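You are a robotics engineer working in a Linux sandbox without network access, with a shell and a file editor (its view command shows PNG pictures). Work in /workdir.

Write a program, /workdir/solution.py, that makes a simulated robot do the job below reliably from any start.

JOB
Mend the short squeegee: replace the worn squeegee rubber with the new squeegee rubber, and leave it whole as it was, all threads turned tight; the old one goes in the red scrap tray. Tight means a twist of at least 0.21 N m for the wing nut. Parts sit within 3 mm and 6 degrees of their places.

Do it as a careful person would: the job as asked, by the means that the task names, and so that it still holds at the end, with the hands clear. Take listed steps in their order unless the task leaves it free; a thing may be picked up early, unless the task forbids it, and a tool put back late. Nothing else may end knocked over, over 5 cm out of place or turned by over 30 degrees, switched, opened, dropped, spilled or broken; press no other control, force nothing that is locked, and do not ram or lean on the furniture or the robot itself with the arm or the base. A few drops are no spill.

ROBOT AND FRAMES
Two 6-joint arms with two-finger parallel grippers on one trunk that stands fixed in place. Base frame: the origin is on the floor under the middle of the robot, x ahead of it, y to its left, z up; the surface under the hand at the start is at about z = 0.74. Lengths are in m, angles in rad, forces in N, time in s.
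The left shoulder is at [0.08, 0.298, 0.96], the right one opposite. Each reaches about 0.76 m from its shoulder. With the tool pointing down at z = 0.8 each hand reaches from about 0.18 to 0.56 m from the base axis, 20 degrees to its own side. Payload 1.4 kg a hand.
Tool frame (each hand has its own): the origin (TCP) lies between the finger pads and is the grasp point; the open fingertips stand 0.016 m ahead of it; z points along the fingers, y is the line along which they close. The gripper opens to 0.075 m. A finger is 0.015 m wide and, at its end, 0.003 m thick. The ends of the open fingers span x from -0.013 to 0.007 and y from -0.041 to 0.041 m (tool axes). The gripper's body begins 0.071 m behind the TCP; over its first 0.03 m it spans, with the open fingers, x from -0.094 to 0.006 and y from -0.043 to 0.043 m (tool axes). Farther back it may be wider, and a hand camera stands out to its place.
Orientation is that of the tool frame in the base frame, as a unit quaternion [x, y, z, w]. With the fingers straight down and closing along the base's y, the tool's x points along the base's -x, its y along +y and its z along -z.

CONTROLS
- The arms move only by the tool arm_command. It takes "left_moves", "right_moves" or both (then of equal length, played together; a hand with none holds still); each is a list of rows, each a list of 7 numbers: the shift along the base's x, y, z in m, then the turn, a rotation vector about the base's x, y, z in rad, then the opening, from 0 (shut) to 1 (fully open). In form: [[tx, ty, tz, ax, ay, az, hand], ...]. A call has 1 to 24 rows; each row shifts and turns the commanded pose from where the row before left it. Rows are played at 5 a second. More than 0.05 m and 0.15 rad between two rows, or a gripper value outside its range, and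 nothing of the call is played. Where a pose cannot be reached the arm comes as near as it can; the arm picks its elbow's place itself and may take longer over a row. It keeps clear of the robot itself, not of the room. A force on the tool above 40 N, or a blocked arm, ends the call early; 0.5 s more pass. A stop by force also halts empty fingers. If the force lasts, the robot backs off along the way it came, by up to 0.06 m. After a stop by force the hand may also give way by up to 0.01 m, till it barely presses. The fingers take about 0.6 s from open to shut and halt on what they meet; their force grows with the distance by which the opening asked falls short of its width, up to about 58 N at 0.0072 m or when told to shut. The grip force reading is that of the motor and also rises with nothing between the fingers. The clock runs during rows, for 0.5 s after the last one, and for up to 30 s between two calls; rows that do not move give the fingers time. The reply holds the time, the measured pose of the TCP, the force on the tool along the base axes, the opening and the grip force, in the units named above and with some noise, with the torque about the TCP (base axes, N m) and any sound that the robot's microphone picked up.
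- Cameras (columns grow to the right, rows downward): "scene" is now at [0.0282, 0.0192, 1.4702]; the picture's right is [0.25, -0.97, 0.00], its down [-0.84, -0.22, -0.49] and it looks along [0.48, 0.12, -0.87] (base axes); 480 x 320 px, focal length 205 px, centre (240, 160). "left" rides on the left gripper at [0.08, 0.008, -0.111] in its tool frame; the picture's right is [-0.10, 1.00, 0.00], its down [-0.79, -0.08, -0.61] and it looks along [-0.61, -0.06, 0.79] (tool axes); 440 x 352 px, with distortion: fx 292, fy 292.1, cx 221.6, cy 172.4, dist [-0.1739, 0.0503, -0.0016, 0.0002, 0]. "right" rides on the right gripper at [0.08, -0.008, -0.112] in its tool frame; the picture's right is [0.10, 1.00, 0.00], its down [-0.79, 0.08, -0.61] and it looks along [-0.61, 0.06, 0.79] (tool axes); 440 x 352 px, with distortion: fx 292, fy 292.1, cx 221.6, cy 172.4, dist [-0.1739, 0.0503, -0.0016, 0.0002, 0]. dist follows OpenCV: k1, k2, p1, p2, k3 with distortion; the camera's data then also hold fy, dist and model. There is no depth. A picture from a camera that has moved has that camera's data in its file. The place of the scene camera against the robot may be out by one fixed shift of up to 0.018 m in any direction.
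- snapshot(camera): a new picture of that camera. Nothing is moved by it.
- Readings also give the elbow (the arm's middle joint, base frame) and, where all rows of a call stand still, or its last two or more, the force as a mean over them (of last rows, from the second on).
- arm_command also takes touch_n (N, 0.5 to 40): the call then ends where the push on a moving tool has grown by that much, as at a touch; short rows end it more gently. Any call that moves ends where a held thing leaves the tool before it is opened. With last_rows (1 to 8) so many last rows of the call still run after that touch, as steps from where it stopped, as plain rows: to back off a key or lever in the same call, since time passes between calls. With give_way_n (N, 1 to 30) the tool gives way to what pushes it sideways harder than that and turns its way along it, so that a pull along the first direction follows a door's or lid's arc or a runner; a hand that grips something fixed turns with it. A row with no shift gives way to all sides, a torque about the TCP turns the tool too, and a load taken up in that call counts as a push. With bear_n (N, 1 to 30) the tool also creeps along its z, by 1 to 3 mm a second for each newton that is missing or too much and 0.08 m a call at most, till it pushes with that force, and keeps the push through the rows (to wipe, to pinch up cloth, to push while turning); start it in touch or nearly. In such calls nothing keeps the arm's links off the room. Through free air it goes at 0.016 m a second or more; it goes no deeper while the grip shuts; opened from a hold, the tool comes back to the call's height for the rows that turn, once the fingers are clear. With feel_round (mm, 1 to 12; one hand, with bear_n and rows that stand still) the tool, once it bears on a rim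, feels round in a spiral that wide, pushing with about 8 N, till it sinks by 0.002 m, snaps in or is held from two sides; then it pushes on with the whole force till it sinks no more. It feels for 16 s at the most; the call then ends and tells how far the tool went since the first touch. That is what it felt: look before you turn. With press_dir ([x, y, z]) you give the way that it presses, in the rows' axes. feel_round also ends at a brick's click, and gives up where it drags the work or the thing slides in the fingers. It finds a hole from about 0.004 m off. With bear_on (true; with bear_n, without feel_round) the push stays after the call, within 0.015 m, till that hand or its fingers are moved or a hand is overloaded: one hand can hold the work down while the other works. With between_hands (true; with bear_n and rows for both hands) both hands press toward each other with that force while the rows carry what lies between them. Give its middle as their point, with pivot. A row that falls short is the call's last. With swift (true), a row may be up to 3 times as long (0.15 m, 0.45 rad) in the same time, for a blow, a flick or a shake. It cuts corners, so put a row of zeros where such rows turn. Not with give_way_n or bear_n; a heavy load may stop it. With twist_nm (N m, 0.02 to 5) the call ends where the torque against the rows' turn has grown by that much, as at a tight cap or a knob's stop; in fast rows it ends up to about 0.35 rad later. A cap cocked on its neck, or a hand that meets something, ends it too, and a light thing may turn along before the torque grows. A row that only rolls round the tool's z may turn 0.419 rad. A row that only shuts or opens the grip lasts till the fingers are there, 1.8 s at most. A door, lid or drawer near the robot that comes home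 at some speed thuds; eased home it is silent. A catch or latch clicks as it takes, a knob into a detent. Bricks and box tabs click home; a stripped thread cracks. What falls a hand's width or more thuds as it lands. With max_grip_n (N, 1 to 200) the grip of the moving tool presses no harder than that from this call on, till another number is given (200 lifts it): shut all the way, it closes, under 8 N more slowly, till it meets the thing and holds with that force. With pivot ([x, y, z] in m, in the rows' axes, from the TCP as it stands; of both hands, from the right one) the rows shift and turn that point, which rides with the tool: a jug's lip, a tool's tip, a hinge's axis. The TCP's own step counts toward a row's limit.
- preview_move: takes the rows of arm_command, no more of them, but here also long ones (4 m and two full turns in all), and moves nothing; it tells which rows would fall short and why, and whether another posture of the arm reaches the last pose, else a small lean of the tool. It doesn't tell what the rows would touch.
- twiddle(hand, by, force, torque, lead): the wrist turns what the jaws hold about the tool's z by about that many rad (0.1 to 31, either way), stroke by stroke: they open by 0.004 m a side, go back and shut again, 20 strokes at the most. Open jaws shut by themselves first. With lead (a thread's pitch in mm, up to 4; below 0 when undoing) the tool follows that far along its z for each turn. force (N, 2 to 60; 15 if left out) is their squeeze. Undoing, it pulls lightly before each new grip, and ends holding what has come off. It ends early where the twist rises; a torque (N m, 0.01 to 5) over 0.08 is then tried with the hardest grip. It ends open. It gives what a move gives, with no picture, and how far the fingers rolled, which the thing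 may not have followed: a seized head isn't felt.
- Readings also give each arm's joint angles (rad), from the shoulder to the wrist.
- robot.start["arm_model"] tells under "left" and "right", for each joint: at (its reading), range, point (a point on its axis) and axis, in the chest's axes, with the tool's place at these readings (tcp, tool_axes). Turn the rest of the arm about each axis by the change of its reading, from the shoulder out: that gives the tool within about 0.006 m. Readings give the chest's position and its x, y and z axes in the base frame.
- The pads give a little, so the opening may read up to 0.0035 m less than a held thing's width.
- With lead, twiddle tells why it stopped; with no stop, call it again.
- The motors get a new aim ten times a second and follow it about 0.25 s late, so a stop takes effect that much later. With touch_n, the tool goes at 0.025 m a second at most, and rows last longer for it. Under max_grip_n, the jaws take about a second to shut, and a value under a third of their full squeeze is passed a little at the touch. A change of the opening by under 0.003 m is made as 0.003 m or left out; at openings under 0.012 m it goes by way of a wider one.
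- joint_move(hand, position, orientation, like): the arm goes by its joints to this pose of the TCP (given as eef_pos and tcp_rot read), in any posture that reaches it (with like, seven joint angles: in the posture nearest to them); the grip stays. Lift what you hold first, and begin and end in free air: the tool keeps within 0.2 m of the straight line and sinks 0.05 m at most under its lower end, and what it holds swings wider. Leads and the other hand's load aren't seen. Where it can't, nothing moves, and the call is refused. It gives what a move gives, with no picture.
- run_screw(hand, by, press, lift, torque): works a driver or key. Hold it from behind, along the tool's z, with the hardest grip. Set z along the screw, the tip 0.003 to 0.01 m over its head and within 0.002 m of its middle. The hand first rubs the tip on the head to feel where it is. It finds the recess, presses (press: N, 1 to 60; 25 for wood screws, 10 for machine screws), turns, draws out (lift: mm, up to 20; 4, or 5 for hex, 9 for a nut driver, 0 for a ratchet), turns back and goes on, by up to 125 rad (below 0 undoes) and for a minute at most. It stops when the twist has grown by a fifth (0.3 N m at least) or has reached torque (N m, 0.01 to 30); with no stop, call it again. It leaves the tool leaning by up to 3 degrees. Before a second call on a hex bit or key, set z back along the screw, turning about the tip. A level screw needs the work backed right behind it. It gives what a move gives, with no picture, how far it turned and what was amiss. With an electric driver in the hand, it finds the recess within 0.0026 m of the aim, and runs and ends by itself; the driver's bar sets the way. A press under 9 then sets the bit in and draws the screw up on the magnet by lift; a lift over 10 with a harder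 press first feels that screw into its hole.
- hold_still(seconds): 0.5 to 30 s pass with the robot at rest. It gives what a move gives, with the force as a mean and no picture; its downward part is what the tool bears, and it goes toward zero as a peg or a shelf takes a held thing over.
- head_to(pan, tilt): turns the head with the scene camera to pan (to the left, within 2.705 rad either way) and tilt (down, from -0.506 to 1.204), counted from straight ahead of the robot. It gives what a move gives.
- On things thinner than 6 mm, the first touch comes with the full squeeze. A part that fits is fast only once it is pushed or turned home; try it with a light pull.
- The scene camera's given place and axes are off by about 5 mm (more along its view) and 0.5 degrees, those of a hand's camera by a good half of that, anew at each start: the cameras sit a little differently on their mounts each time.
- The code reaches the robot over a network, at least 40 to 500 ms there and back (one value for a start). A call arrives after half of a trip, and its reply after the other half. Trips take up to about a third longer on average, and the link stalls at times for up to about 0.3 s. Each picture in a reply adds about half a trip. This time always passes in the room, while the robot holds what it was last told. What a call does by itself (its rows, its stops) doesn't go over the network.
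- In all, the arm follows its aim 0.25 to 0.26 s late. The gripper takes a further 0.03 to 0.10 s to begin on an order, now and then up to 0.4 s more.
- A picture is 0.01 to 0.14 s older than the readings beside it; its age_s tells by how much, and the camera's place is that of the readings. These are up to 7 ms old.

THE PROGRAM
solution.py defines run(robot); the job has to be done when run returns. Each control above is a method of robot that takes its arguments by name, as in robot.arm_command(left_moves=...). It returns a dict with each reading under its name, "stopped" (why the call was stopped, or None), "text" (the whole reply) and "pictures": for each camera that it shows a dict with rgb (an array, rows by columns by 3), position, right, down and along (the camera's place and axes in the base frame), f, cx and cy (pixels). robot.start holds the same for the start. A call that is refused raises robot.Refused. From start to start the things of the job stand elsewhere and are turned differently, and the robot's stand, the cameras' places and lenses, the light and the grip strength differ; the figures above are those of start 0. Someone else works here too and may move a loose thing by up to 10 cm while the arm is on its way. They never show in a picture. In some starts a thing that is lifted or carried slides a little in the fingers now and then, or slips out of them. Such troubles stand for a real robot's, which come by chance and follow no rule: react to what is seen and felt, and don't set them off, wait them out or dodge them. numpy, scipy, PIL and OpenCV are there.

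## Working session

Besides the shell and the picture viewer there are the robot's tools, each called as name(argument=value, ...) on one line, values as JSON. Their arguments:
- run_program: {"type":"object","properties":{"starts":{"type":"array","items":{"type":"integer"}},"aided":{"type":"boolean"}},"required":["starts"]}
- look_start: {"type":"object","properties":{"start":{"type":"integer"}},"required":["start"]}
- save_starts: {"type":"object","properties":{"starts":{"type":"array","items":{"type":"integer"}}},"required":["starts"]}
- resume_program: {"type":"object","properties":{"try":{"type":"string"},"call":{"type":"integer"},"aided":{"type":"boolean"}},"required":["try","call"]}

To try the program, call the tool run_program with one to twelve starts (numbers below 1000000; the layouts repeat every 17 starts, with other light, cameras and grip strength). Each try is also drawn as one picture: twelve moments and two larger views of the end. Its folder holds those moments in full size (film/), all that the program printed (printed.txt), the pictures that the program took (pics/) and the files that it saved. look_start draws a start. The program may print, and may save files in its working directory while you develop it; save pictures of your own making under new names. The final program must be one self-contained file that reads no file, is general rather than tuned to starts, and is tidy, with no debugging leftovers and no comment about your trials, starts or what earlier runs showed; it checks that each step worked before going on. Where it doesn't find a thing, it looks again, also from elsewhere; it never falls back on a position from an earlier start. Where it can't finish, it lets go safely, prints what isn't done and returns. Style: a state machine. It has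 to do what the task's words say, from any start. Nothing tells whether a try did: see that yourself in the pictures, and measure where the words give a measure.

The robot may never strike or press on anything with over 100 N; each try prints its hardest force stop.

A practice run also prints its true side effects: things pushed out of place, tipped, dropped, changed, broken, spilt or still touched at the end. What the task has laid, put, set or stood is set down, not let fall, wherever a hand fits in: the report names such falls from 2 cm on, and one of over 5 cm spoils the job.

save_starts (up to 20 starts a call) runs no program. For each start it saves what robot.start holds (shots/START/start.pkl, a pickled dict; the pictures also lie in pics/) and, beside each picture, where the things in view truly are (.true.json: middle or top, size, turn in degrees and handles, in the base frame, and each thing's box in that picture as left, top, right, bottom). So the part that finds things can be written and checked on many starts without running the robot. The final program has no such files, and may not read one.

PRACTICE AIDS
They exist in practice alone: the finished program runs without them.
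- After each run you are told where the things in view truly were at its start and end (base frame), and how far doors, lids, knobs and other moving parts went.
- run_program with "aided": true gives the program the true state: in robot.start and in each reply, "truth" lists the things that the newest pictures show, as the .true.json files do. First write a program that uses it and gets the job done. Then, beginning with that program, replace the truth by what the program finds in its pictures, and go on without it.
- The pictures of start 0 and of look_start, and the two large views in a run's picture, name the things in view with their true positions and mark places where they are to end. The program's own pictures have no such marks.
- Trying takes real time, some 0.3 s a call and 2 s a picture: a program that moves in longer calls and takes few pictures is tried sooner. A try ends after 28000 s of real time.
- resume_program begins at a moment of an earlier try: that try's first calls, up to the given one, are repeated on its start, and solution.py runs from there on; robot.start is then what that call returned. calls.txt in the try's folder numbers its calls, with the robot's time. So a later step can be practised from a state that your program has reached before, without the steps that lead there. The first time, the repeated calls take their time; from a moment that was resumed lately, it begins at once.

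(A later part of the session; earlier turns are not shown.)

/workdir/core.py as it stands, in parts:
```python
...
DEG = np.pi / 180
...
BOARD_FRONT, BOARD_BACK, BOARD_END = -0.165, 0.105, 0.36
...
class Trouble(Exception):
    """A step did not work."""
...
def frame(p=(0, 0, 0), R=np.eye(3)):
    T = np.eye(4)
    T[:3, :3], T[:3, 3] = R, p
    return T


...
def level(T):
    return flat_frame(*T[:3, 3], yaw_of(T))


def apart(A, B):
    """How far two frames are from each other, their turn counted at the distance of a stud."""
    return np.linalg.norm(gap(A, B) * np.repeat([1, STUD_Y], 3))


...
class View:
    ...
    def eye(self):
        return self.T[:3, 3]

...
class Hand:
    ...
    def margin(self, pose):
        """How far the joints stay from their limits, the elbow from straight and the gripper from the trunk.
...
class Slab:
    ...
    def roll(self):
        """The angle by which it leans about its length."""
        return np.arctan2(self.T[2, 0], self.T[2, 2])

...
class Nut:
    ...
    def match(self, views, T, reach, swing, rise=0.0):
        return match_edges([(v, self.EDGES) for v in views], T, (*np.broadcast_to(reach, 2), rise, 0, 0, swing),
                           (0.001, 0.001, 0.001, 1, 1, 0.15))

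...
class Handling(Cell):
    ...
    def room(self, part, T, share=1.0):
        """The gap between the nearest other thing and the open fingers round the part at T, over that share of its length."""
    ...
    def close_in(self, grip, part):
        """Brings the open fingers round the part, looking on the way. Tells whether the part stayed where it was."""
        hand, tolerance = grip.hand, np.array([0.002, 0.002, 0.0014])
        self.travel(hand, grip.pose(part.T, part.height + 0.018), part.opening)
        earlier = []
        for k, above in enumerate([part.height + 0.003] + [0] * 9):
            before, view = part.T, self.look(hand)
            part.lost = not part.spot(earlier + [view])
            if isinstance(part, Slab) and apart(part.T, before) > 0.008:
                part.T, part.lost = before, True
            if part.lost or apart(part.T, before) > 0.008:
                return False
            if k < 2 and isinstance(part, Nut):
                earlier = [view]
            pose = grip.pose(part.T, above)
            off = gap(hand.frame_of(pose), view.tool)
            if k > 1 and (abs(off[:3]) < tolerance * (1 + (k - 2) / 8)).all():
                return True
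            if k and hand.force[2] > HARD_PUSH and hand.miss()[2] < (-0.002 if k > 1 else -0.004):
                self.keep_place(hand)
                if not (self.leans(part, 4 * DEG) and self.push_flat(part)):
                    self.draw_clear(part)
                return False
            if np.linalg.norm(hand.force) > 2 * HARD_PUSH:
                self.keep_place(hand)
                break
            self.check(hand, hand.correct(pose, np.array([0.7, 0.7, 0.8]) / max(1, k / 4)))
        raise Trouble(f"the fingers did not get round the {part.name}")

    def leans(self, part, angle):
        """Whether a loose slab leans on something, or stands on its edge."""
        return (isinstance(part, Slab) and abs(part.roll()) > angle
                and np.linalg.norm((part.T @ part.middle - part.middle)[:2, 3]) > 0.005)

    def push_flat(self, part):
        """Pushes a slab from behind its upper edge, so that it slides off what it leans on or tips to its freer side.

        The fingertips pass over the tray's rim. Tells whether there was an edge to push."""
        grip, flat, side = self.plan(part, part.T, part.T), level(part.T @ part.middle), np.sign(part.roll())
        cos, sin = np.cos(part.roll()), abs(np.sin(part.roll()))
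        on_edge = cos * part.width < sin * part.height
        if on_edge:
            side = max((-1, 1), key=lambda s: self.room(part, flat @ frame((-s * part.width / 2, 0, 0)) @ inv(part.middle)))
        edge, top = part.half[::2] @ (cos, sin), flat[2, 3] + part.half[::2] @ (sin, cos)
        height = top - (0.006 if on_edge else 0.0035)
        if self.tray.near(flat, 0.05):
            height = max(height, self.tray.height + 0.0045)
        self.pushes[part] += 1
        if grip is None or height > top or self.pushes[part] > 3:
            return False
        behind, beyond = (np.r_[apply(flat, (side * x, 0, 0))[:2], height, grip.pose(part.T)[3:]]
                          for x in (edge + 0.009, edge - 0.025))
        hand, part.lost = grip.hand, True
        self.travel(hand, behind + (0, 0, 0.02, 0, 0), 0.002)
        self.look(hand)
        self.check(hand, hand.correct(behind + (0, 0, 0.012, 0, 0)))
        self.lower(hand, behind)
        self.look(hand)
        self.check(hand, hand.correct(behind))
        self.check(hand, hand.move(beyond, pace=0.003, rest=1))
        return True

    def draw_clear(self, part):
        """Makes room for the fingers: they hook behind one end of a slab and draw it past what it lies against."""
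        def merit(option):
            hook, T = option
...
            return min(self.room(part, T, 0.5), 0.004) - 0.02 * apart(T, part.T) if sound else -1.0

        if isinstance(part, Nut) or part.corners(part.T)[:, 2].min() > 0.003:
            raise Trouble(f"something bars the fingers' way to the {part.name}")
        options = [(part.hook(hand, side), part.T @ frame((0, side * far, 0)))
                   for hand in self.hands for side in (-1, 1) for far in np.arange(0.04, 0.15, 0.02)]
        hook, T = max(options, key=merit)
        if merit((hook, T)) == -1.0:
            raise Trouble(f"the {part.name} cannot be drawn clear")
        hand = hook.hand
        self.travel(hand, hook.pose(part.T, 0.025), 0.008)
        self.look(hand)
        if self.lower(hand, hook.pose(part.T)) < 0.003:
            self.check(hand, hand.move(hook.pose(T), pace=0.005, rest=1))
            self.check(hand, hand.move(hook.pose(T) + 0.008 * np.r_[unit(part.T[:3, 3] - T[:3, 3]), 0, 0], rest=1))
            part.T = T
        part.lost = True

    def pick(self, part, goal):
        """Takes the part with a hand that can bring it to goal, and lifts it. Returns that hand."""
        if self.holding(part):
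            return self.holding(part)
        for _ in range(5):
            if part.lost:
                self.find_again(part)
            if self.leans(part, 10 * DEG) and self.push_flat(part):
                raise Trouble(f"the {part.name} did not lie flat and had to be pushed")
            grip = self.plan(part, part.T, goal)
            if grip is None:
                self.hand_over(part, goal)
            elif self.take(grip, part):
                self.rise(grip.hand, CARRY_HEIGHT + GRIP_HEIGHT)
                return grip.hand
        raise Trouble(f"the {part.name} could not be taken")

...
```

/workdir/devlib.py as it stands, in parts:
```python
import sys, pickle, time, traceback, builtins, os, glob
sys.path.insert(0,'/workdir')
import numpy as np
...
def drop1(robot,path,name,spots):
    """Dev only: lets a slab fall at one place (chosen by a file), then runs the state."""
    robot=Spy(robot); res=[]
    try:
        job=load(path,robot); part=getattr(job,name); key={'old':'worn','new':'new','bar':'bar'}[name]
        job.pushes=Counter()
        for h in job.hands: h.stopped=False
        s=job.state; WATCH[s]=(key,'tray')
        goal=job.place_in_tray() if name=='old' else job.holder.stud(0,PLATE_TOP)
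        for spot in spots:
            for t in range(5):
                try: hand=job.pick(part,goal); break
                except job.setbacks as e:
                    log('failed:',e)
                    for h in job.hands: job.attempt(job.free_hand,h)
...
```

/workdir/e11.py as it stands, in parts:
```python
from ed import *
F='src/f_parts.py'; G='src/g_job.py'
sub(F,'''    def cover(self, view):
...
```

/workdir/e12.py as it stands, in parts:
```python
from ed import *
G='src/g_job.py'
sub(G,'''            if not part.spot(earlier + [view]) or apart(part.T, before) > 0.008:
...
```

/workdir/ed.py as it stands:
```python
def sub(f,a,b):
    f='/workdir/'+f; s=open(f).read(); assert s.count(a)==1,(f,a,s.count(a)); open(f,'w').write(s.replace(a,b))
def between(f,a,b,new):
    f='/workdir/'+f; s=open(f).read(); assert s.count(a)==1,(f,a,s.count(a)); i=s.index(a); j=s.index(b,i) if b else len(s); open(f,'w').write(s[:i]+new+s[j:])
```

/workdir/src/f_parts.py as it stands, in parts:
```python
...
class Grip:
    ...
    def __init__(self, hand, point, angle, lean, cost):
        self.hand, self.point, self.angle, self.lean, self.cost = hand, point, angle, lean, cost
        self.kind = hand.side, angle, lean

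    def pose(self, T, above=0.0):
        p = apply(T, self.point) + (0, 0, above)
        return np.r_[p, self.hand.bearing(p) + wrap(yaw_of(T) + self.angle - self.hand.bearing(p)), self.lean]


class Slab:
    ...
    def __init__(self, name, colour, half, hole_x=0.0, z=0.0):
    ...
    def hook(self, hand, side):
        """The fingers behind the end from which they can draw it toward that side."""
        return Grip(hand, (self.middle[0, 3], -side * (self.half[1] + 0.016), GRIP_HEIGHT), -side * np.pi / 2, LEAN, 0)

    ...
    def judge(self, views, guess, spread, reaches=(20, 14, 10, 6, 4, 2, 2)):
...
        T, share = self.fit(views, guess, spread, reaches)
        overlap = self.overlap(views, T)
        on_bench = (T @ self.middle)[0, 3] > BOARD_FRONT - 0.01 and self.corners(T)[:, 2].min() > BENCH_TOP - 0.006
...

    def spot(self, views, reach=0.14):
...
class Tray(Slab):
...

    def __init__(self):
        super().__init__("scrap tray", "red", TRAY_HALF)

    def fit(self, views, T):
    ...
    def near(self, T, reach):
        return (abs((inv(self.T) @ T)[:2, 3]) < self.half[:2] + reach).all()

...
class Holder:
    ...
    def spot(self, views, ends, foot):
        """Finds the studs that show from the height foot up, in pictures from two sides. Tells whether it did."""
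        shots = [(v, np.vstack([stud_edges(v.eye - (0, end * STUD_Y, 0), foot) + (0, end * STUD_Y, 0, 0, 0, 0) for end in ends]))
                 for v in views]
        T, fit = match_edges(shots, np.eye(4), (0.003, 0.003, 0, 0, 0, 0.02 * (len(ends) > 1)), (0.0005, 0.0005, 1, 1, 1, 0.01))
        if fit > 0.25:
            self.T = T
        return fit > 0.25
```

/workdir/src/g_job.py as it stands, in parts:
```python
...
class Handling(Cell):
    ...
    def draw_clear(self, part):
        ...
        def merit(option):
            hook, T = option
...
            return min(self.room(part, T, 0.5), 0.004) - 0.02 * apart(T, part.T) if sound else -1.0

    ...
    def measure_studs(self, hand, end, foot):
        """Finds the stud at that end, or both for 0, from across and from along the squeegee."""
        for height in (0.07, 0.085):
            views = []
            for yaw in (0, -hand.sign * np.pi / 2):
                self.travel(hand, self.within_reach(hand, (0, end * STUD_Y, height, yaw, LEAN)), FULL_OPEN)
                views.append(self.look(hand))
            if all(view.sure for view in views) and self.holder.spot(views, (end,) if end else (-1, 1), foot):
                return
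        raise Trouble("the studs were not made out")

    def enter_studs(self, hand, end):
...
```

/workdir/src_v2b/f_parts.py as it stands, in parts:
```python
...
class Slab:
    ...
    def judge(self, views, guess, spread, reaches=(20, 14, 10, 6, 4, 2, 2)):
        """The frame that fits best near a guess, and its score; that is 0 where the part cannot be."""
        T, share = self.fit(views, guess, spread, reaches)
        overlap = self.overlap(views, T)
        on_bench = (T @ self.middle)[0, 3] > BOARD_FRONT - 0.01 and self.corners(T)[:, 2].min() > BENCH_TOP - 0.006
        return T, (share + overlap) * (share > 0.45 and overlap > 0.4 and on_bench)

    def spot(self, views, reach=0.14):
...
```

```bash
cd /workdir; cat > /tmp/e.py <<'EOF'
import sys; sys.path.insert(0,'/workdir')
from ed import *
sub('src/f_parts.py','''        """The frame that fits best near a guess, and its score; that is 0 where the part cannot be."""''',
'''        """The frame that fits best near a guess, and its score. Lying flat scores a little more, and what cannot be 0."""''')
sub('src/f_parts.py','''        return T, (share + overlap) * (share > 0.45 and overlap > 0.4 and on_bench)
''','''        seen = share > 0.45 and overlap > 0.4 or share > 0.3 and overlap > 0.8
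        return T, (share + overlap - min(0.08, np.linalg.norm(T[:2, 2]) / 3)) * (seen and on_bench)
''')
sub('src/g_job.py','''            hook, T = option
            sound = (T @ part.middle)[0, 3] > BOARD_FRONT + 0.03 and min(hook.hand.margin(hook.pose(F)) for F in (part.T, T)) > 0
''','''            hook, T = option
            front = T @ part.middle @ frame((0, -np.sign(hook.point[1]) * part.half[1], 0))
            sound = (front[0, 3] > BOARD_FRONT + 0.02 and not self.tray.near(front, part.half[0] - 0.003)
                     and min(hook.hand.margin(hook.pose(F)) for F in (part.T, T)) > 0)
''')
EOF
python /tmp/e.py; ./build.sh; python t_v2.py | grep spot
cat > solution.py <<'EOF'
import sys; sys.path.insert(0,'/workdir')
from devlib import *
def run(robot):
    drop1(robot,'/workdir/runs/047_start37/s_341.pkl','old',[(-0.006,-0.03,0),(-0.0115,-0.012,0),(-0.004,-0.05,0)])
EOF
```

```text
   spot ('worn rubber', True, [-55.3, -29.9, 1.2, -3.0, -0.1, -179.5])
   spot ('worn rubber', True, [-54.2, -11.1, -0.4, -1.4, -0.8, -179.9])
   spot ('worn rubber', True, [-54.6, -12.0, 0.9, -1.1, -1.3, -179.2])
```

resume_program(try="047_start37", call=341, aided=true)

```text
start 37: the program ran to its end; ended at 1456 s after 426 calls; force stops 0; side effects: squeegee worn is still touched; picture: runs/060_start37/film.png
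truly, at the start (base frame, m): new squeegee rubber middle [0.469, 0.245, 0.761], turned -90.0 degrees; clamp bar middle [0.455, 0.01, 0.768], turned -90.0 degrees; wing nut middle [0.455, 0.055, 0.781], turned -90.0 degrees; wing nut middle [0.455, -0.035, 0.781], turned -90.0 degrees; worn squeegee rubber middle [0.443, 0.01, 0.759], turned -90.0 degrees; red scrap tray top [0.475, -0.23, 0.753], turned -90.0 degrees; red scrap tray middle [0.475, -0.23, 0.761], turned -90.0 degrees; squeegee work board middle [0.425, 0.01, 0.748], turned -90.0 degrees; squeegee holder middle [0.479, 0.01, 0.767], turned -90.0 degrees
truly, at the end (base frame, m): new squeegee rubber middle [0.47, 0.245, 0.761], turned -90.0 degrees; clamp bar middle [0.376, 0.011, 0.753], turned -89.0 degrees; wing nut middle [0.324, 0.07, 0.758], turned 135.0 degrees; wing nut middle [0.326, -0.05, 0.758], turned -145.0 degrees; worn squeegee rubber middle [0.461, -0.107, 0.799], turned -89.0 degrees; red scrap tray top [0.475, -0.23, 0.753], turned -90.0 degrees; squeegee holder middle [0.479, 0.01, 0.767], turned -90.0 degrees; squeegee work board middle [0.425, 0.01, 0.748], turned -90.0 degrees; red scrap tray middle [0.475, -0.23, 0.761], turned -90.0 degrees; squeegee leaflet middle [0.732, 0.023, 0.873], turned -84.0 degrees; printed yellow t-shirt middle [0.491, 0.62, 0.775], its own corners (two of the hem, then the upper outer ends) [[0.571, 0.616, 0.742], [0.496, 0.598, 0.741], [0.474, 0.719, 0.741], [0.552, 0.547, 0.743]], the middle of its top edge [0.399, 0.673, 0.742], 17% lying open
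[(True, 8, 379)]
```

```bash
cd /workdir; cat > brief.py <<'EOF'
import sys,re
run,a,b=sys.argv[1],int(sys.argv[2]),int(sys.argv[3]); mode=sys.argv[4] if len(sys.argv)>4 else ''
for l in open(f'/workdir/runs/{run}/dev.txt'):
    m=re.match(r'\[(\d+)\]',l)
    if m and not a<=int(m.group(1))<=b: continue
    if ' look ' in l:
        if 'l' not in mode: continue
        m=re.search(r"^(\[\d+\]).*?look (\w) *(\w*) *\[([^\]]*)\].*miss \[([^\]]*)\] F \[([^\]]*)\] w ([0-9.]+)(.*)",l.strip())
        r=lambda s,n=3:' '.join('%.0f'%float(x) for x in s.split()[:n])
        t=re.search(r"\('\w+ \w+', ([^)]*)\)",m.group(8))
        print(m.group(1),m.group(2),m.group(3),r(m.group(4)),'m',r(m.group(5)),'F',r(m.group(6)),'w',m.group(7),t.group(1) if t else '')
    elif 'spot' in l or 'follow' in l:
        if 's' in mode and ('scrap tray' not in l or 't' in mode): print(re.sub(r'\.\d','',l.strip())[:100])
    elif 'step:' not in l: print(l.strip()[:170])
EOF
python brief.py 060_start37 363 800
```

```text
[363] ### DROPPED at (-0.006, -0.03, 0) [('worn sque', [437, -20, 770], -90, 57), ('red scrap', [475, -230, 761], -90, 0)]
[381]    push_flat
[381] failed: the worn rubber did not lie flat and had to be pushed
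[403]    push_flat
[403] failed: the worn rubber did not lie flat and had to be pushed
[425]    push_flat
[425] failed: the worn rubber did not lie flat and had to be pushed
[451]    push_flat
[459]    push_flat
[467]    push_flat
[470] failed: the worn rubber could not be taken
[502]    push_flat
[510]    push_flat
[513] failed: the worn rubber could not be taken
[521]    push_flat
[529]    push_flat
[556] failed: the worn rubber could not be taken
[564]    push_flat
[572]    push_flat
[588]    push_flat
[599] failed: the worn rubber could not be taken
[640]    draw_clear
[673]    draw_clear
[705]    draw_clear
[742] ### RESULT fit_new 8 379 [('worn sque', [475, -229, 757], -89, 180), ('red scrap', [475, -230, 761], -90, 0)]
[763] failed: the right arm was stopped: out of reach
[767] failed: the right arm was stopped: out of reach
```

```bash
cd /workdir; python brief.py 060_start37 381 535 ls | grep -v " r [12][0-9] -24" | head -80; python brief.py 060_start37 742 800 ls; grep -n "^76[0-9]\|^75[5-9]" runs/060_start37/calls.txt | cut -c1-260 | head
```

```text
[381]    push_flat
[381] failed: the worn rubber did not lie flat and had to be pushed
[387] r  19 -243 98 m -0 2 2 F -0 0 -2 w 0.0746 [398, -20, 759], -90, 166
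[389] r  -10 -29 100 m 2 -1 -0 F -8 -6 -1 w 0.0746 [398, -20, 759], -90, 166
[389]    spot ('worn rubber', True, [-70, -26, 7, 16, 6, 177])
[391] r  -61 -50 73 m 2 6 5 F 6 4 0 w 0.0746 [398, -20, 759], -90, 166
[391]    spot ('worn rubber', True, [-69, -29, 8, 21, 1, 178])
[394] r  -91 -30 37 m 2 1 -1 F -1 -0 2 w 0.0035 [398, -20, 759], -90, 166
[401] r  -90 -30 15 m 1 1 1 F -4 -3 2 w 0.0035 [398, -20, 759], -90, 166
[403]    push_flat
[403] failed: the worn rubber did not lie flat and had to be pushed
[409] r  19 -244 101 m -1 2 -1 F -7 -1 -1 w 0.0746 [410, -20, 753], -90, 180
[411] r  -73 -30 102 m 3 0 -2 F -5 -4 -1 w 0.0746 [410, -20, 753], -90, 180
[411]    spot ('worn rubber', True, [-54, -30, -0, -7, 1, -178])
[413] r  -48 -52 75 m 5 4 2 F 2 2 0 w 0.0746 [410, -20, 753], -90, 180
[413]    spot ('worn rubber', True, [-57, -29, 6, -16, -0, -179])
[416] r  -80 -32 33 m 3 2 -0 F -0 0 2 w 0.0019 [410, -20, 753], -90, 180
[423] r  -77 -30 14 m -1 -0 -1 F -0 0 2 w 0.0019 [410, -20, 753], -90, 180
[425]    push_flat
[425] failed: the worn rubber did not lie flat and had to be pushed
[431] r  19 -244 98 m -1 3 2 F -4 -1 -1 w 0.0749 [411, -20, 753], -90, 180
[433] r  -62 -30 99 m 4 0 1 F -6 -5 -1 w 0.0749 [411, -20, 753], -90, 180
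[433]    spot ('worn rubber', True, [-54, -30, -2, -4, 3, -178])
[435] r  -45 -51 76 m 2 2 0 F -1 1 2 w 0.0749 [411, -20, 753], -90, 180
[435]    spot ('worn rubber', True, [-57, -32, 6, -13, -0, -179])
[438] r  -48 -54 36 m 2 4 -2 F -1 -0 2 w 0.0611 [411, -20, 753], -90, 180
[438]    spot ('worn rubber', True, [-57, -30, 1, -0, -1, -179])
[441] r  -59 -36 94 m 1 3 6 F 1 -1 -3 w 0.0749 [411, -20, 753], -90, 180
[441]    spot ('worn rubber', True, [-54, -30, -2, -2, 3, -178])
[443] r  -45 -49 78 m 2 1 -1 F -5 -4 -0 w 0.0749 [411, -20, 753], -90, 180
[443]    spot ('worn rubber', True, [-57, -30, 6, -14, -0, -179])
[446] r  -48 -52 36 m 2 4 -2 F 0 -0 2 w 0.0611 [411, -20, 753], -90, 180
[446]    spot ('worn rubber', True, [-57, -30, 1, -0, -2, -179])
[449] r  -60 -33 96 m 3 3 4 F 0 -0 -2 w 0.0749 [411, -20, 753], -90, 180
[449]    spot ('worn rubber', True, [-54, -30, -1, -4, 2, -178])
[451] r  -44 -51 77 m 1 2 -0 F -4 -2 1 w 0.0749 [411, -20, 753], -90, 180
[451]    spot ('worn rubber', True, [-57, -29, 5, -16, -0, -179])
[451]    push_flat
[454] r  -47 -53 35 m 1 5 -1 F -1 -0 2 w 0.0611 [411, -20, 753], -90, 180
[454]    spot ('worn rubber', True, [-57, -30, 1, -1, -2, -179])
[457] r  -60 -31 97 m 2 1 3 F -0 -0 -3 w 0.0749 [411, -20, 753], -90, 180
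[457]    spot ('worn rubber', True, [-56, -30, 1, -10, -0, -179])
[459] r  -47 -52 76 m 3 4 1 F 2 1 1 w 0.0749 [411, -20, 753], -90, 180
[459]    spot ('worn rubber', True, [-57, -29, 6, -16, -1, -179])
[459]    push_flat
[462] r  -48 -52 36 m 2 4 -1 F -1 -1 2 w 0.0611 [411, -20, 753], -90, 180
[462]    spot ('worn rubber', True, [-57, -30, 1, -1, -2, -179])
[465] r  -60 -33 98 m 2 3 2 F -1 -3 -2 w 0.0749 [411, -20, 753], -90, 180
[465]    spot ('worn rubber', True, [-55, -30, -1, -4, 1, -179])
[467] r  -46 -51 77 m 2 3 -0 F -4 -3 1 w 0.0749 [411, -20, 753], -90, 180
[467]    spot ('worn rubber', True, [-57, -30, 6, -15, -1, -179])
[467]    push_flat
[470] r  -47 -52 36 m 1 4 -1 F 0 0 3 w 0.0611 [411, -20, 753], -90, 180
[470]    spot ('worn rubber', True, [-57, -30, 1, -0, -2, -179])
[470] failed: the worn rubber could not be taken
[474] r  18 -243 98 m 0 2 2 F -0 -1 -2 w 0.0749 [411, -20, 753], -90, 180
[476] r  -61 -29 101 m 3 -1 -1 F -4 -4 0 w 0.0749 [411, -20, 753], -90, 180
[476]    spot ('worn rubber', True, [-54, -30, -2, -3, 3, -178])
[478] r  -42 -50 78 m 0 1 -1 F -0 0 2 w 0.0749 [411, -20, 753], -90, 180
[478]    spot ('worn rubber', True, [-57, -30, 5, -15, -1, -179])
[481] r  -46 -51 36 m 0 3 -2 F -0 -2 2 w 0.0611 [411, -20, 753], -90, 180
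[481]    spot ('worn rubber', True, [-57, -30, 1, -0, -2, -179])
[484] r  -58 -32 97 m 1 2 3 F 1 -1 -2 w 0.0749 [411, -20, 753], -90, 180
[484]    spot ('worn rubber', True, [-54, -30, -2, -2, 2, -178])
[486] r  -44 -51 77 m 2 2 0 F -6 -4 0 w 0.0749 [411, -20, 753], -90, 180
[486]    spot ('worn rubber', True, [-57, -30, 5, -13, -0, -179])
[489] r  -46 -52 35 m 1 4 -1 F 0 -1 3 w 0.0611 [411, -20, 753], -90, 180
[489]    spot ('worn rubber', True, [-57, -30, 1, -0, -2, -179])
[492] r  -59 -33 96 m 2 3 4 F 1 1 -3 w 0.0749 [411, -20, 753], -90, 180
[492]    spot ('worn rubber', True, [-54, -30, -2, -3, 2, -178])
[494] r  -45 -51 79 m 2 3 -2 F 0 0 2 w 0.0749 [411, -20, 753], -90, 180
[494]    spot ('worn rubber', True, [-57, -30, 6, -14, -1, -179])
[497] r  -47 -52 36 m 2 4 -1 F -0 -0 2 w 0.0611 [411, -20, 753], -90, 180
[497]    spot ('worn rubber', True, [-57, -30, 1, -0, -2, -179])
[500] r  -60 -32 96 m 2 2 4 F -0 -0 -3 w 0.0749 [411, -20, 753], -90, 180
[500]    spot ('worn rubber', True, [-54, -30, -3, -2, 4, -178])
[502] r  -45 -52 77 m 2 4 -0 F 2 2 2 w 0.0749 [411, -20, 753], -90, 180
[502]    spot ('worn rubber', True, [-57, -29, 6, -16, -1, -179])
[502]    push_flat
[505] r  -47 -53 37 m 1 5 -3 F -0 -1 2 w 0.0611 [411, -20, 753], -90, 180
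[742] r  20 -259 16 m 0 2 4 F 6 1 -2 w 0.055 [475, -229, 757], -89, 180
[742]    spot ('worn rubber', True, [8, -239, 4, 0, 2, -179])
[742] ### RESULT fit_new 8 379 [('worn sque', [475, -229, 757], -89, 180), ('red scrap', [475, -230, 761], -90, 0)]
[746] r  20 -223 38 m 0 2 -3 F -3 -1 2 w 0.0611 [475, -229, 757], -89, 180
[746]    spot ('worn rubber', True, [8, -238, 9, 1, 4, -178])
[748] r  19 -222 25 m -0 1 1 F -0 -0 2 w 0.0611 [475, -229, 757], -89, 180
[748]    spot ('worn rubber', True, [8, -238, 8, 1, 3, -178])
[750] r  19 -219 13 m -0 -1 -1 F -1 -1 2 w 0.0611 [475, -229, 757], -89, 180
[750]    spot ('worn rubber', True, [8, -238, 7, 1, 3, -178])
[752] r  19 -220 11 m 0 -0 1 F 0 -0 2 w 0.0611 [475, -229, 757], -89, 180
[752]    spot ('worn rubber', True, [8, -238, 7, 1, 2, -178])
[754] r  19 -220 11 m -0 -0 1 F -5 -1 1 w 0.0438 [475, -229, 758], -89, 179
[763] failed: the right arm was stopped: out of reach
[767] failed: the right arm was stopped: out of reach
755:755 1435.9 s arm_command
756:756 1437.7 s arm_command
757:757 1439.4 s arm_command
758:758 1441.2 s arm_command
759:759 1443.0 s arm_command
760:760 1444.8 s arm_command
761:761 1447.5 s arm_command
762:762 1449.0 s hold_still
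763:763 1450.1 s arm_command
764:764 1451.7 s hold_still
```

```bash
cd /workdir; python brief.py 060_start37 606 730 ls | grep -v " r [12][0-9] -24" | head -70
```

```text
[607] r  -44 -51 75 m 1 2 1 F -6 -4 0 w 0.0749 [411, -20, 753], -90, 180
[607]    spot ('worn rubber', True, [-57, -30, 6, -15, -0, -179])
[610] r  -47 -53 35 m 1 5 -1 F 0 -1 2 w 0.0611 [411, -20, 753], -90, 180
[610]    spot ('worn rubber', True, [-57, -30, 1, -0, -2, -179])
[613] r  -60 -32 97 m 2 2 3 F -1 -2 -2 w 0.0749 [411, -20, 753], -90, 180
[613]    spot ('worn rubber', True, [-54, -30, -1, -3, 2, -178])
[615] r  -44 -49 78 m 1 1 -1 F -6 -4 0 w 0.0749 [411, -20, 753], -90, 180
[615]    spot ('worn rubber', True, [-57, -30, 5, -13, -1, -179])
[618] r  -48 -52 35 m 2 4 -1 F -2 -2 2 w 0.0611 [411, -20, 753], -90, 180
[618]    spot ('worn rubber', True, [-57, -30, 1, -1, -2, -179])
[620] r  -46 -49 16 m 1 1 1 F -5 -4 2 w 0.0611 [411, -20, 753], -90, 180
[620]    spot ('worn rubber', True, [-57, -30, 1, -0, -1, -179])
[622] r  -46 -48 10 m 0 0 -6 F -1 -0 11 w 0.0611 [411, -20, 753], -90, 180
[622]    spot ('worn rubber', True, [-57, -30, 0, -0, -1, -179])
[624] r  -46 -49 10 m 0 0 -7 F -3 -2 20 w 0.0611 [411, -20, 753], -90, 180
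[624]    spot ('worn rubber', True, [-56, -30, 0, -0, -1, -179])
[629] l  -44 -123 33 m -1 -3 -3 F -1 1 2 w 0.008 [411, -20, 753], -90, 180
[640]    draw_clear
[643] l  -61 11 99 m 3 -2 1 F 6 -4 -0 w 0.0749 [412, 0, 753], -91, 180
[643]    spot ('worn rubber', True, [-54, -9, 2, 0, -1, 179])
[645] l  -40 10 81 m -3 -2 -3 F 0 -0 2 w 0.0749 [412, 0, 753], -91, 180
[645]    spot ('worn rubber', True, [-54, -9, 2, -0, -2, 179])
[649] r  -43 -31 33 m 0 3 -1 F -1 0 2 w 0.0611 [412, 0, 753], -91, 180
[649]    spot ('worn rubber', True, [-55, -11, 3, -1, -3, -179])
[651] r  -46 -31 19 m 2 1 0 F 0 0 2 w 0.0611 [412, 0, 753], -91, 180
[651]    spot ('worn rubber', True, [-55, -12, 3, -3, -3, -179])
[653] r  -46 -31 11 m 2 1 -4 F -3 -2 8 w 0.0611 [412, 0, 753], -91, 180
[653]    spot ('worn rubber', True, [-55, -12, 3, -3, -2, -179])
[655] r  -46 -31 10 m 3 1 -4 F -4 -3 12 w 0.0611 [412, 0, 753], -91, 180
[655]    spot ('worn rubber', True, [-54, -12, 3, 0, 3, 179])
[657] r  -46 -31 10 m 3 1 -3 F -4 -3 17 w 0.0611 [412, 0, 753], -91, 180
[657]    spot ('worn rubber', True, [-54, -12, 3, 0, 3, 179])
[662] l  -43 -107 37 m 0 -2 -2 F -1 -0 2 w 0.009 [412, 0, 753], -91, 180
[673]    draw_clear
[676] l  -57 28 96 m 3 -1 4 F 6 -5 -0 w 0.0749 [413, 15, 753], -90, 180
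[676]    spot ('worn rubber', True, [-54, 5, 1, 2, -0, 179])
[678] l  -40 24 79 m -3 -0 -1 F -4 4 0 w 0.0749 [413, 15, 753], -90, 180
[678]    spot ('worn rubber', True, [-54, 5, 2, -2, 2, -179])
[682] r  -43 -18 32 m 0 6 -1 F -0 -1 2 w 0.0611 [413, 15, 753], -90, 180
[682]    spot ('worn rubber', True, [-54, 4, 1, 1, 1, 179])
[684] r  -43 -16 15 m 1 2 2 F -0 -0 1 w 0.0611 [413, 15, 753], -90, 180
[684]    spot ('worn rubber', True, [-54, 4, 1, 0, 2, 179])
[686] r  -43 -15 10 m 0 1 -6 F -0 -1 6 w 0.0608 [413, 15, 753], -90, 180
[686]    spot ('worn rubber', True, [-53, 3, 1, -0, 2, 179])
[688] r  -43 -15 10 m 0 1 -5 F 3 1 15 w 0.0608 [413, 15, 753], -90, 180
[688]    spot ('worn rubber', True, [-53, 3, 2, -0, 2, 179])
[693] l  -43 -89 33 m 0 -4 -1 F -3 3 1 w 0.008 [413, 15, 753], -90, 180
[705]    draw_clear
[708] l  -53 143 96 m -0 1 4 F 5 -2 -0 w 0.0749 [413, 134, 753], -91, 180
[708]    spot ('worn rubber', True, [-54, 124, 2, 6, -2, 179])
[710] l  -41 145 79 m -2 -3 -1 F -4 2 -0 w 0.0749 [413, 134, 753], -91, 180
[710]    spot ('worn rubber', True, [-54, 124, 0, 1, -0, 179])
[714] r  -48 100 29 m 5 6 2 F 1 2 1 w 0.0611 [413, 134, 753], -91, 180
[714]    spot ('worn rubber', True, [-54, 123, -0, -0, 0, 179])
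[716] r  -45 104 15 m 2 2 -0 F -5 -4 1 w 0.0611 [413, 134, 753], -91, 180
[716]    spot ('worn rubber', True, [-54, 124, -0, -0, 0, 179])
[718] r  -44 105 4 m 1 1 -1 F 1 3 6 w 0.0608 [413, 134, 753], -91, 180
[718]    spot ('worn rubber', True, [-54, 123, 0, -0, 1, 179])
[720] r  -43 106 4 m -0 0 -1 F -1 0 5 w 0.0442 [413, 134, 754], -91, 180
[729] r  12 -184 48 m -0 5 3 F 6 1 -2 w 0.0442 [468, -155, 797], -91, 179
[729]    follow ('worn rubber', np.True_, [1, -165, 43, -0, 1, 179])
```

```bash
cd /workdir; cat > /tmp/e.py <<'EOF'
import sys; sys.path.insert(0,'/workdir')
from ed import *
f='src/g_job.py'
sub(f,'''            if isinstance(part, Slab) and apart(part.T, before) > 0.008:
                part.T, part.lost = before, True
            if part.lost or apart(part.T, before) > 0.008:
                return False
''','''            moved = apart(level(part.T), level(before)) > 0.008
            if moved and isinstance(part, Slab):
                part.T, part.lost = before, True
            if moved or part.lost:
                return False
            if k == 0:
                self.flatten(part, 10 * DEG)
''')
sub(f,'''                if not (self.leans(part, 4 * DEG) and self.push_flat(part)):
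                    self.draw_clear(part)
''','''                self.flatten(part, 6 * DEG)
                self.draw_clear(part)
''')
between(f,'    def leans(self, part, angle):','    def push_flat','''    def flatten(self, part, angle):
        """Pushes a loose slab flat where it leans by more than the angle. The step then begins anew."""
        loose = isinstance(part, Slab) and np.linalg.norm((part.T @ part.middle - part.middle)[:2, 3]) > 0.005
        if loose and abs(part.roll()) > angle and self.pushes[part] < 3 and self.push_flat(part):
            self.pushes[part] += 1
            raise Trouble(f"the {part.name} did not lie flat and had to be pushed")

''')
sub(f,'''        self.pushes[part] += 1
        if grip is None or height > top or self.pushes[part] > 3:
''','''        if grip is None or height > top:
''')
sub(f,'''            if self.leans(part, 10 * DEG) and self.push_flat(part):
                raise Trouble(f"the {part.name} did not lie flat and had to be pushed")
''','''            self.flatten(part, 25 * DEG)
''')
sub(f,"min(self.room(part, T, 0.5), 0.004)","min(self.room(part, T, 0.35), 0.004)")
sub(f,"np.arange(0.04, 0.15, 0.02)","np.arange(0.04, 0.19, 0.02)")
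EOF
python /tmp/e.py; ./build.sh; python -c "import core"; grep -n "leans(" core.py
```

```text
(no output)
```

resume_program(try="047_start37", call=341, aided=true)

```text
start 37: the program ran to its end; ended at 999 s after 159 calls; force stops 0; side effects: squeegee worn is still touched; picture: runs/061_start37/film.png
truly, at the start (base frame, m): new squeegee rubber middle [0.469, 0.245, 0.761], turned -90.0 degrees; clamp bar middle [0.455, 0.01, 0.768], turned -90.0 degrees; wing nut middle [0.455, 0.055, 0.781], turned -90.0 degrees; wing nut middle [0.455, -0.035, 0.781], turned -90.0 degrees; worn squeegee rubber middle [0.443, 0.01, 0.759], turned -90.0 degrees; red scrap tray top [0.475, -0.23, 0.753], turned -90.0 degrees; red scrap tray middle [0.475, -0.23, 0.761], turned -90.0 degrees; squeegee work board middle [0.425, 0.01, 0.748], turned -90.0 degrees; squeegee holder middle [0.479, 0.01, 0.767], turned -90.0 degrees
truly, at the end (base frame, m): new squeegee rubber middle [0.47, 0.245, 0.761], turned -90.0 degrees; clamp bar middle [0.375, 0.01, 0.753], turned -89.0 degrees; wing nut middle [0.324, 0.07, 0.758], turned 135.0 degrees; wing nut middle [0.326, -0.05, 0.758], turned -145.0 degrees; worn squeegee rubber middle [0.46, -0.108, 0.795], turned -88.0 degrees; red scrap tray top [0.474, -0.23, 0.753], turned -90.0 degrees; squeegee holder middle [0.479, 0.01, 0.767], turned -90.0 degrees; squeegee work board middle [0.425, 0.01, 0.748], turned -90.0 degrees; red scrap tray middle [0.474, -0.23, 0.761], turned -90.0 degrees; squeegee leaflet middle [0.732, 0.023, 0.873], turned -84.0 degrees; printed yellow t-shirt middle [0.491, 0.62, 0.775], its own corners (two of the hem, then the upper outer ends) [[0.571, 0.616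, 0.742], [0.496, 0.598, 0.741], [0.474, 0.719, 0.741], [0.552, 0.547, 0.743]], the middle of its top edge [0.399, 0.673, 0.742], 17% lying open
[(True, 3, 115)]
```

```bash
cd /workdir; cat > solution.py <<'EOF'
import sys; sys.path.insert(0,'/workdir')
from devlib import *
def run(robot):
    drop1(robot,'/workdir/runs/047_start37/s_375.pkl','new',[(-0.012,0.14,0),(-0.028,0.085,0),(-0.042,0.03,0),(-0.051,0,0),(-0.032,0,0),(-0.018,0,0)])
EOF
```

```text
(no output)
```

resume_program(try="047_start37", call=375, aided=true)

```text
start 37: the program ran to its end; ended at 1932 s after 710 calls; force stops 0; side effects: none; picture: runs/062_start37/film.png
truly, at the start (base frame, m): new squeegee rubber middle [0.469, 0.245, 0.761], turned -90.0 degrees; clamp bar middle [0.455, 0.01, 0.768], turned -90.0 degrees; wing nut middle [0.455, 0.055, 0.781], turned -90.0 degrees; wing nut middle [0.455, -0.035, 0.781], turned -90.0 degrees; worn squeegee rubber middle [0.443, 0.01, 0.759], turned -90.0 degrees; red scrap tray top [0.475, -0.23, 0.753], turned -90.0 degrees; red scrap tray middle [0.475, -0.23, 0.761], turned -90.0 degrees; squeegee work board middle [0.425, 0.01, 0.748], turned -90.0 degrees; squeegee holder middle [0.479, 0.01, 0.767], turned -90.0 degrees
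truly, at the end (base frame, m): new squeegee rubber middle [0.433, 0.005, 0.767], turned -89.0 degrees; clamp bar middle [0.358, 0.072, 0.753], turned -98.0 degrees; wing nut middle [0.325, 0.07, 0.758], turned 135.0 degrees; wing nut middle [0.326, -0.05, 0.758], turned -145.0 degrees; worn squeegee rubber middle [0.475, -0.233, 0.757], turned -89.0 degrees; red scrap tray top [0.475, -0.23, 0.753], turned -90.0 degrees; squeegee holder middle [0.479, 0.01, 0.767], turned -90.0 degrees; squeegee work board middle [0.425, 0.01, 0.748], turned -90.0 degrees; red scrap tray middle [0.475, -0.23, 0.761], turned -90.0 degrees; squeegee leaflet middle [0.732, 0.023, 0.873], turned -84.0 degrees; printed yellow t-shirt middle [0.491, 0.62, 0.775], its own corners (two of the hem, then the upper outer ends) [[0.571, 0.616, 0.742], [0.496, 0.598, 0.741], [0.474, 0.719, 0.741], [0.552, 0.547, 0.743]], the middle of its top edge [0.399, 0.673, 0.742], 17% lying open
[(True, 2, 120), (True, 1, 62), (True, 2, 118), (True, 2, 123), (True, 2, 90), (False, 8, 65)]
```

```bash
cd /workdir; python brief.py 062_start37 375 1100 | cut -c1-130 | grep -v "slide_home"; python brief.py 062_start37 1015 1060 ls | head -40
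```

```text
[395] ### DROPPED at (-0.012, 0.14, 0) [('new squee', [439, 150, 759], -91, 12), ('red scrap', [475, -230, 761], -90, 0)]
[420]    push_flat
[420] failed: the new rubber did not lie flat and had to be pushed
[515] ### RESULT fit_bar 2 120 [('new squee', [444, 10, 759], -90, 7), ('red scrap', [475, -230, 761], -90, 0)]
[545] ### DROPPED at (-0.028, 0.085, 0) [('new squee', [424, 98, 757], -90, 9), ('red scrap', [475, -230, 761], -90, 0)]
[607] ### RESULT fit_bar 1 62 [('new squee', [443, 10, 759], -90, 7), ('red scrap', [475, -230, 761], -90, 0)]
[626] ### DROPPED at (-0.042, 0.03, 0) [('new squee', [409, 41, 757], -90, 10), ('red scrap', [475, -230, 761], -90, 0)]
[651]    push_flat
[651] failed: the new rubber did not lie flat and had to be pushed
[692]    draw_clear
[744] ### RESULT fit_bar 2 118 [('new squee', [443, 11, 759], -90, 5), ('red scrap', [475, -230, 761], -90, 0)]
[764] ### DROPPED at (-0.051, 0, 0) [('new squee', [403, 5, 758], -89, 12), ('red scrap', [475, -230, 761], -90, 0)]
[789]    push_flat
[789] failed: the new rubber did not lie flat and had to be pushed
[825]    draw_clear
[887] ### RESULT fit_bar 2 123 [('new squee', [443, 10, 759], -89, 1), ('red scrap', [475, -230, 761], -90, 0)]
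[911] ### DROPPED at (-0.032, 0, 0) [('new squee', [420, 4, 756], -90, 8), ('red scrap', [475, -230, 761], -90, 0)]
[944]    push_flat
[944] failed: the new rubber did not lie flat and had to be pushed
[1001] ### RESULT fit_bar 2 90 [('new squee', [444, 9, 759], -90, 6), ('red scrap', [475, -230, 761], -90, 0)]
[1020] ### DROPPED at (-0.018, 0, 0) [('new squee', [433, 5, 767], -89, 42), ('red scrap', [475, -230, 761], -90, 0)]
[1029] failed: the studs were not made out
[1037] failed: the studs were not made out
[1045] failed: the studs were not made out
[1053] failed: the studs were not made out
[1061] failed: the studs were not made out
[1069] failed: the studs were not made out
[1077] failed: the studs were not made out
[1085] failed: the studs were not made out
[1085] ### RESULT fit_new 8 65 [('new squee', [433, 5, 767], -89, 42), ('red scrap', [475, -230, 761], -90, 0)]
[1020] r  -22 -37 48 m 4 6 3 F 2 1 -2 w 0.0586 [433, 5, 767], -89, 42
[1020] ### DROPPED at (-0.018, 0, 0) [('new squee', [433, 5, 767], -89, 42), ('red scrap', [475, -230, 761], -90, 0)]
[1023] r  -5 -0 71 m 5 0 -1 F -7 -7 -1 w 0.0746 [433, 5, 767], -89, 42
[1025] r  -2 -5 65 m 2 5 5 F -1 -1 -2 w 0.0746 [433, 5, 767], -89, 42
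[1025]    spot (np.False_, [0, -0, 0, 0, 0, 0])
[1027] r  -4 2 86 m 4 -2 -1 F -1 -2 0 w 0.0746 [433, 5, 767], -89, 42
[1029] r  0 -6 79 m -0 6 6 F 5 3 -2 w 0.0746 [433, 5, 767], -89, 42
[1029]    spot (np.False_, [0, -0, 0, 0, 0, 0])
[1029] failed: the studs were not made out
[1031] r  -4 -0 67 m 4 0 3 F 4 3 1 w 0.0746 [433, 5, 767], -89, 42
[1033] r  1 -5 64 m -1 5 6 F 6 4 -1 w 0.0746 [433, 5, 767], -89, 42
[1033]    spot (np.False_, [0, -0, 0, 0, 0, 0])
[1035] r  -4 1 84 m 4 -1 1 F -7 -6 -1 w 0.0746 [433, 5, 767], -89, 42
[1037] r  0 -4 82 m -0 4 3 F -0 -1 -2 w 0.0746 [433, 5, 767], -89, 42
[1037]    spot (np.False_, [0, -0, 0, 0, 0, 0])
[1037] failed: the studs were not made out
[1039] r  -3 1 69 m 3 -1 1 F -2 -1 0 w 0.0746 [433, 5, 767], -89, 42
[1041] r  -1 -5 64 m 1 5 6 F 1 0 -2 w 0.0746 [433, 5, 767], -89, 42
[1041]    spot (np.False_, [0, -0, 0, 0, 0, 0])
[1043] r  -5 2 82 m 5 -2 3 F 5 4 1 w 0.0746 [433, 5, 767], -89, 42
[1045] r  -0 -5 81 m 0 5 4 F -2 -2 -2 w 0.0746 [433, 5, 767], -89, 42
[1045]    spot (np.False_, [0, -0, 0, 0, 0, 0])
[1045] failed: the studs were not made out
[1047] r  -6 0 66 m 6 -0 4 F 5 4 0 w 0.0746 [433, 5, 767], -89, 42
[1049] r  -0 -5 64 m 0 5 6 F 2 2 -2 w 0.0746 [433, 5, 767], -89, 42
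[1049]    spot (np.False_, [0, -0, 0, 0, 0, 0])
[1051] r  -4 1 85 m 4 -1 -0 F -8 -6 -1 w 0.0746 [433, 5, 767], -89, 42
[1053] r  -0 -5 82 m 0 5 3 F -5 -4 -1 w 0.0746 [433, 5, 767], -89, 42
[1053]    spot (np.False_, [0, -0, 0, 0, 0, 0])
[1053] failed: the studs were not made out
[1055] r  -4 0 68 m 4 -0 2 F 2 2 1 w 0.0746 [433, 5, 767], -89, 42
[1057] r  -1 -5 65 m 1 5 5 F -1 -1 -2 w 0.0746 [433, 5, 767], -89, 42
[1057]    spot (np.False_, [0, -0, 0, 0, 0, 0])
[1059] r  -4 1 85 m 4 -1 0 F -8 -5 -1 w 0.0746 [433, 5, 767], -89, 42
```

```bash
cd /workdir; cat > /tmp/e.py <<'EOF'
import sys; sys.path.insert(0,'/workdir')
from ed import *
f='src/g_job.py'
sub(f,'''        """Finds the stud at that end, or both for 0, from across and from along the squeegee."""''',
'''        """Finds the stud at that end, or both for 0, from across and from along the squeegee.

        Where a fallen part hides them, they count as standing where they were last seen."""''')
sub(f,'''        raise Trouble("the studs were not made out")
''','''        if not self.holder.seen:
            raise Trouble("the studs were not made out")
''')
f='src/f_parts.py'
sub(f,'''    def __init__(self):
        self.T = np.eye(4)
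''','''    def __init__(self):
        self.T, self.seen = np.eye(4), False
''')
sub(f,'''            self.T = T
        return fit > 0.25''','''            self.T, self.seen = T, True
        return fit > 0.25''')
sub('devlib.py','''        job.pushes=Counter()
''','''        job.pushes=Counter(); job.holder.seen=True
''')
EOF
python /tmp/e.py; ./build.sh; python -c "import core"
cat > solution.py <<'EOF'
import sys; sys.path.insert(0,'/workdir')
from devlib import *
def run(robot):
    drop1(robot,'/workdir/runs/047_start37/s_375.pkl','new',[(-0.018,0,0),(-0.014,0.004,0),(-0.008,0.0,3)])
EOF
```

```text
(no output)
```

resume_program(try="047_start37", call=375, aided=true)

```text
start 37: the program ran to its end; ended at 1899 s after 683 calls; force stops 0; side effects: none; picture: runs/063_start37/film.png
truly, at the start (base frame, m): new squeegee rubber middle [0.469, 0.245, 0.761], turned -90.0 degrees; clamp bar middle [0.455, 0.01, 0.768], turned -90.0 degrees; wing nut middle [0.455, 0.055, 0.781], turned -90.0 degrees; wing nut middle [0.455, -0.035, 0.781], turned -90.0 degrees; worn squeegee rubber middle [0.443, 0.01, 0.759], turned -90.0 degrees; red scrap tray top [0.475, -0.23, 0.753], turned -90.0 degrees; red scrap tray middle [0.475, -0.23, 0.761], turned -90.0 degrees; squeegee work board middle [0.425, 0.01, 0.748], turned -90.0 degrees; squeegee holder middle [0.479, 0.01, 0.767], turned -90.0 degrees
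truly, at the end (base frame, m): new squeegee rubber middle [0.444, 0.011, 0.759], turned 90.0 degrees; clamp bar middle [0.375, 0.011, 0.753], turned -90.0 degrees; wing nut middle [0.326, -0.05, 0.758], turned -145.0 degrees; worn squeegee rubber middle [0.475, -0.233, 0.757], turned -89.0 degrees; red scrap tray top [0.475, -0.229, 0.753], turned -90.0 degrees; squeegee work board middle [0.425, 0.011, 0.748], turned -90.0 degrees; squeegee holder middle [0.479, 0.011, 0.767], turned -90.0 degrees; red scrap tray middle [0.475, -0.229, 0.761], turned -90.0 degrees; squeegee leaflet middle [0.732, 0.023, 0.873], turned -84.0 degrees
[(True, 3, 205), (True, 3, 211), (True, 3, 205)]
```

```bash
cd /workdir; python brief.py 063_start37 375 1100 | cut -c1-130 | grep -v "slide_home"; cat > solution.py <<'EOF'
import sys; sys.path.insert(0,'/workdir')
from devlib import *
def run(robot):
    drop1(robot,'/workdir/runs/047_start37/s_432.pkl','bar',[(-0.055,0,0),(-0.04,0,0),(-0.032,0,0),(-0.018,0,0),(-0.006,0,0)])
EOF
```

```text
[395] ### DROPPED at (-0.018, 0, 0) [('new squee', [433, 9, 769], -91, 49), ('red scrap', [475, -230, 761], -90, 0)]
[419]    push_flat
[419] failed: the new rubber did not lie flat and had to be pushed
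[447]    push_flat
[447] failed: the new rubber did not lie flat and had to be pushed
[484]    draw_clear
[600] ### RESULT fit_bar 3 205 [('new squee', [444, 10, 759], 90, 174), ('red scrap', [475, -230, 761], -90, 0)]
[622] ### DROPPED at (-0.014, 0.004, 0) [('new squee', [436, 14, 770], 90, 127), ('red scrap', [475, -230, 761], -90, 0)]
[646]    push_flat
[646] failed: the new rubber did not lie flat and had to be pushed
[674]    push_flat
[674] failed: the new rubber did not lie flat and had to be pushed
[711]    draw_clear
[833] ### RESULT fit_bar 3 211 [('new squee', [444, 10, 759], -91, 4), ('red scrap', [475, -230, 761], -90, 0)]
[853] ### DROPPED at (-0.008, 0.0, 3) [('new squee', [438, 11, 770], -92, 58), ('red scrap', [475, -230, 761], -90, 0)]
[877]    push_flat
[877] failed: the new rubber did not lie flat and had to be pushed
[905]    push_flat
[905] failed: the new rubber did not lie flat and had to be pushed
[940]    draw_clear
[1058] ### RESULT fit_bar 3 205 [('new squee', [444, 11, 759], 90, 174), ('red scrap', [475, -229, 761], -90, 0)]
```

resume_program(try="047_start37", call=432, aided=true)

```text
start 37: the program ran to its end; ended at 1857 s after 535 calls; force stops 0; side effects: none; picture: runs/064_start37/film.png
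truly, at the start (base frame, m): new squeegee rubber middle [0.469, 0.245, 0.761], turned -90.0 degrees; clamp bar middle [0.455, 0.01, 0.768], turned -90.0 degrees; wing nut middle [0.455, 0.055, 0.781], turned -90.0 degrees; wing nut middle [0.455, -0.035, 0.781], turned -90.0 degrees; worn squeegee rubber middle [0.443, 0.01, 0.759], turned -90.0 degrees; red scrap tray top [0.475, -0.23, 0.753], turned -90.0 degrees; red scrap tray middle [0.475, -0.23, 0.761], turned -90.0 degrees; squeegee work board middle [0.425, 0.01, 0.748], turned -90.0 degrees; squeegee holder middle [0.479, 0.01, 0.767], turned -90.0 degrees
truly, at the end (base frame, m): new squeegee rubber middle [0.444, 0.01, 0.761], turned -90.0 degrees; clamp bar middle [0.402, -0.236, 0.753], turned -90.0 degrees; wing nut middle [0.325, 0.07, 0.758], turned 135.0 degrees; worn squeegee rubber middle [0.475, -0.233, 0.757], turned -89.0 degrees; red scrap tray top [0.475, -0.23, 0.753], turned -90.0 degrees; red scrap tray middle [0.475, -0.23, 0.761], turned -90.0 degrees; squeegee work board middle [0.425, 0.01, 0.748], turned -90.0 degrees; squeegee holder middle [0.479, 0.01, 0.767], turned -90.0 degrees; printed yellow t-shirt middle [0.491, 0.62, 0.775], its own corners (two of the hem, then the upper outer ends) [[0.571, 0.616, 0.742], [0.496, 0.598, 0.741], [0.474, 0.719, 0.741], [0.552, 0.547, 0.743]], the middle of its top edge [0.399, 0.673, 0.742], 17% lying open; squeegee leaflet middle [0.732, 0.023, 0.873], turned -84.0 degrees
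[(False, 8, 515)]
```

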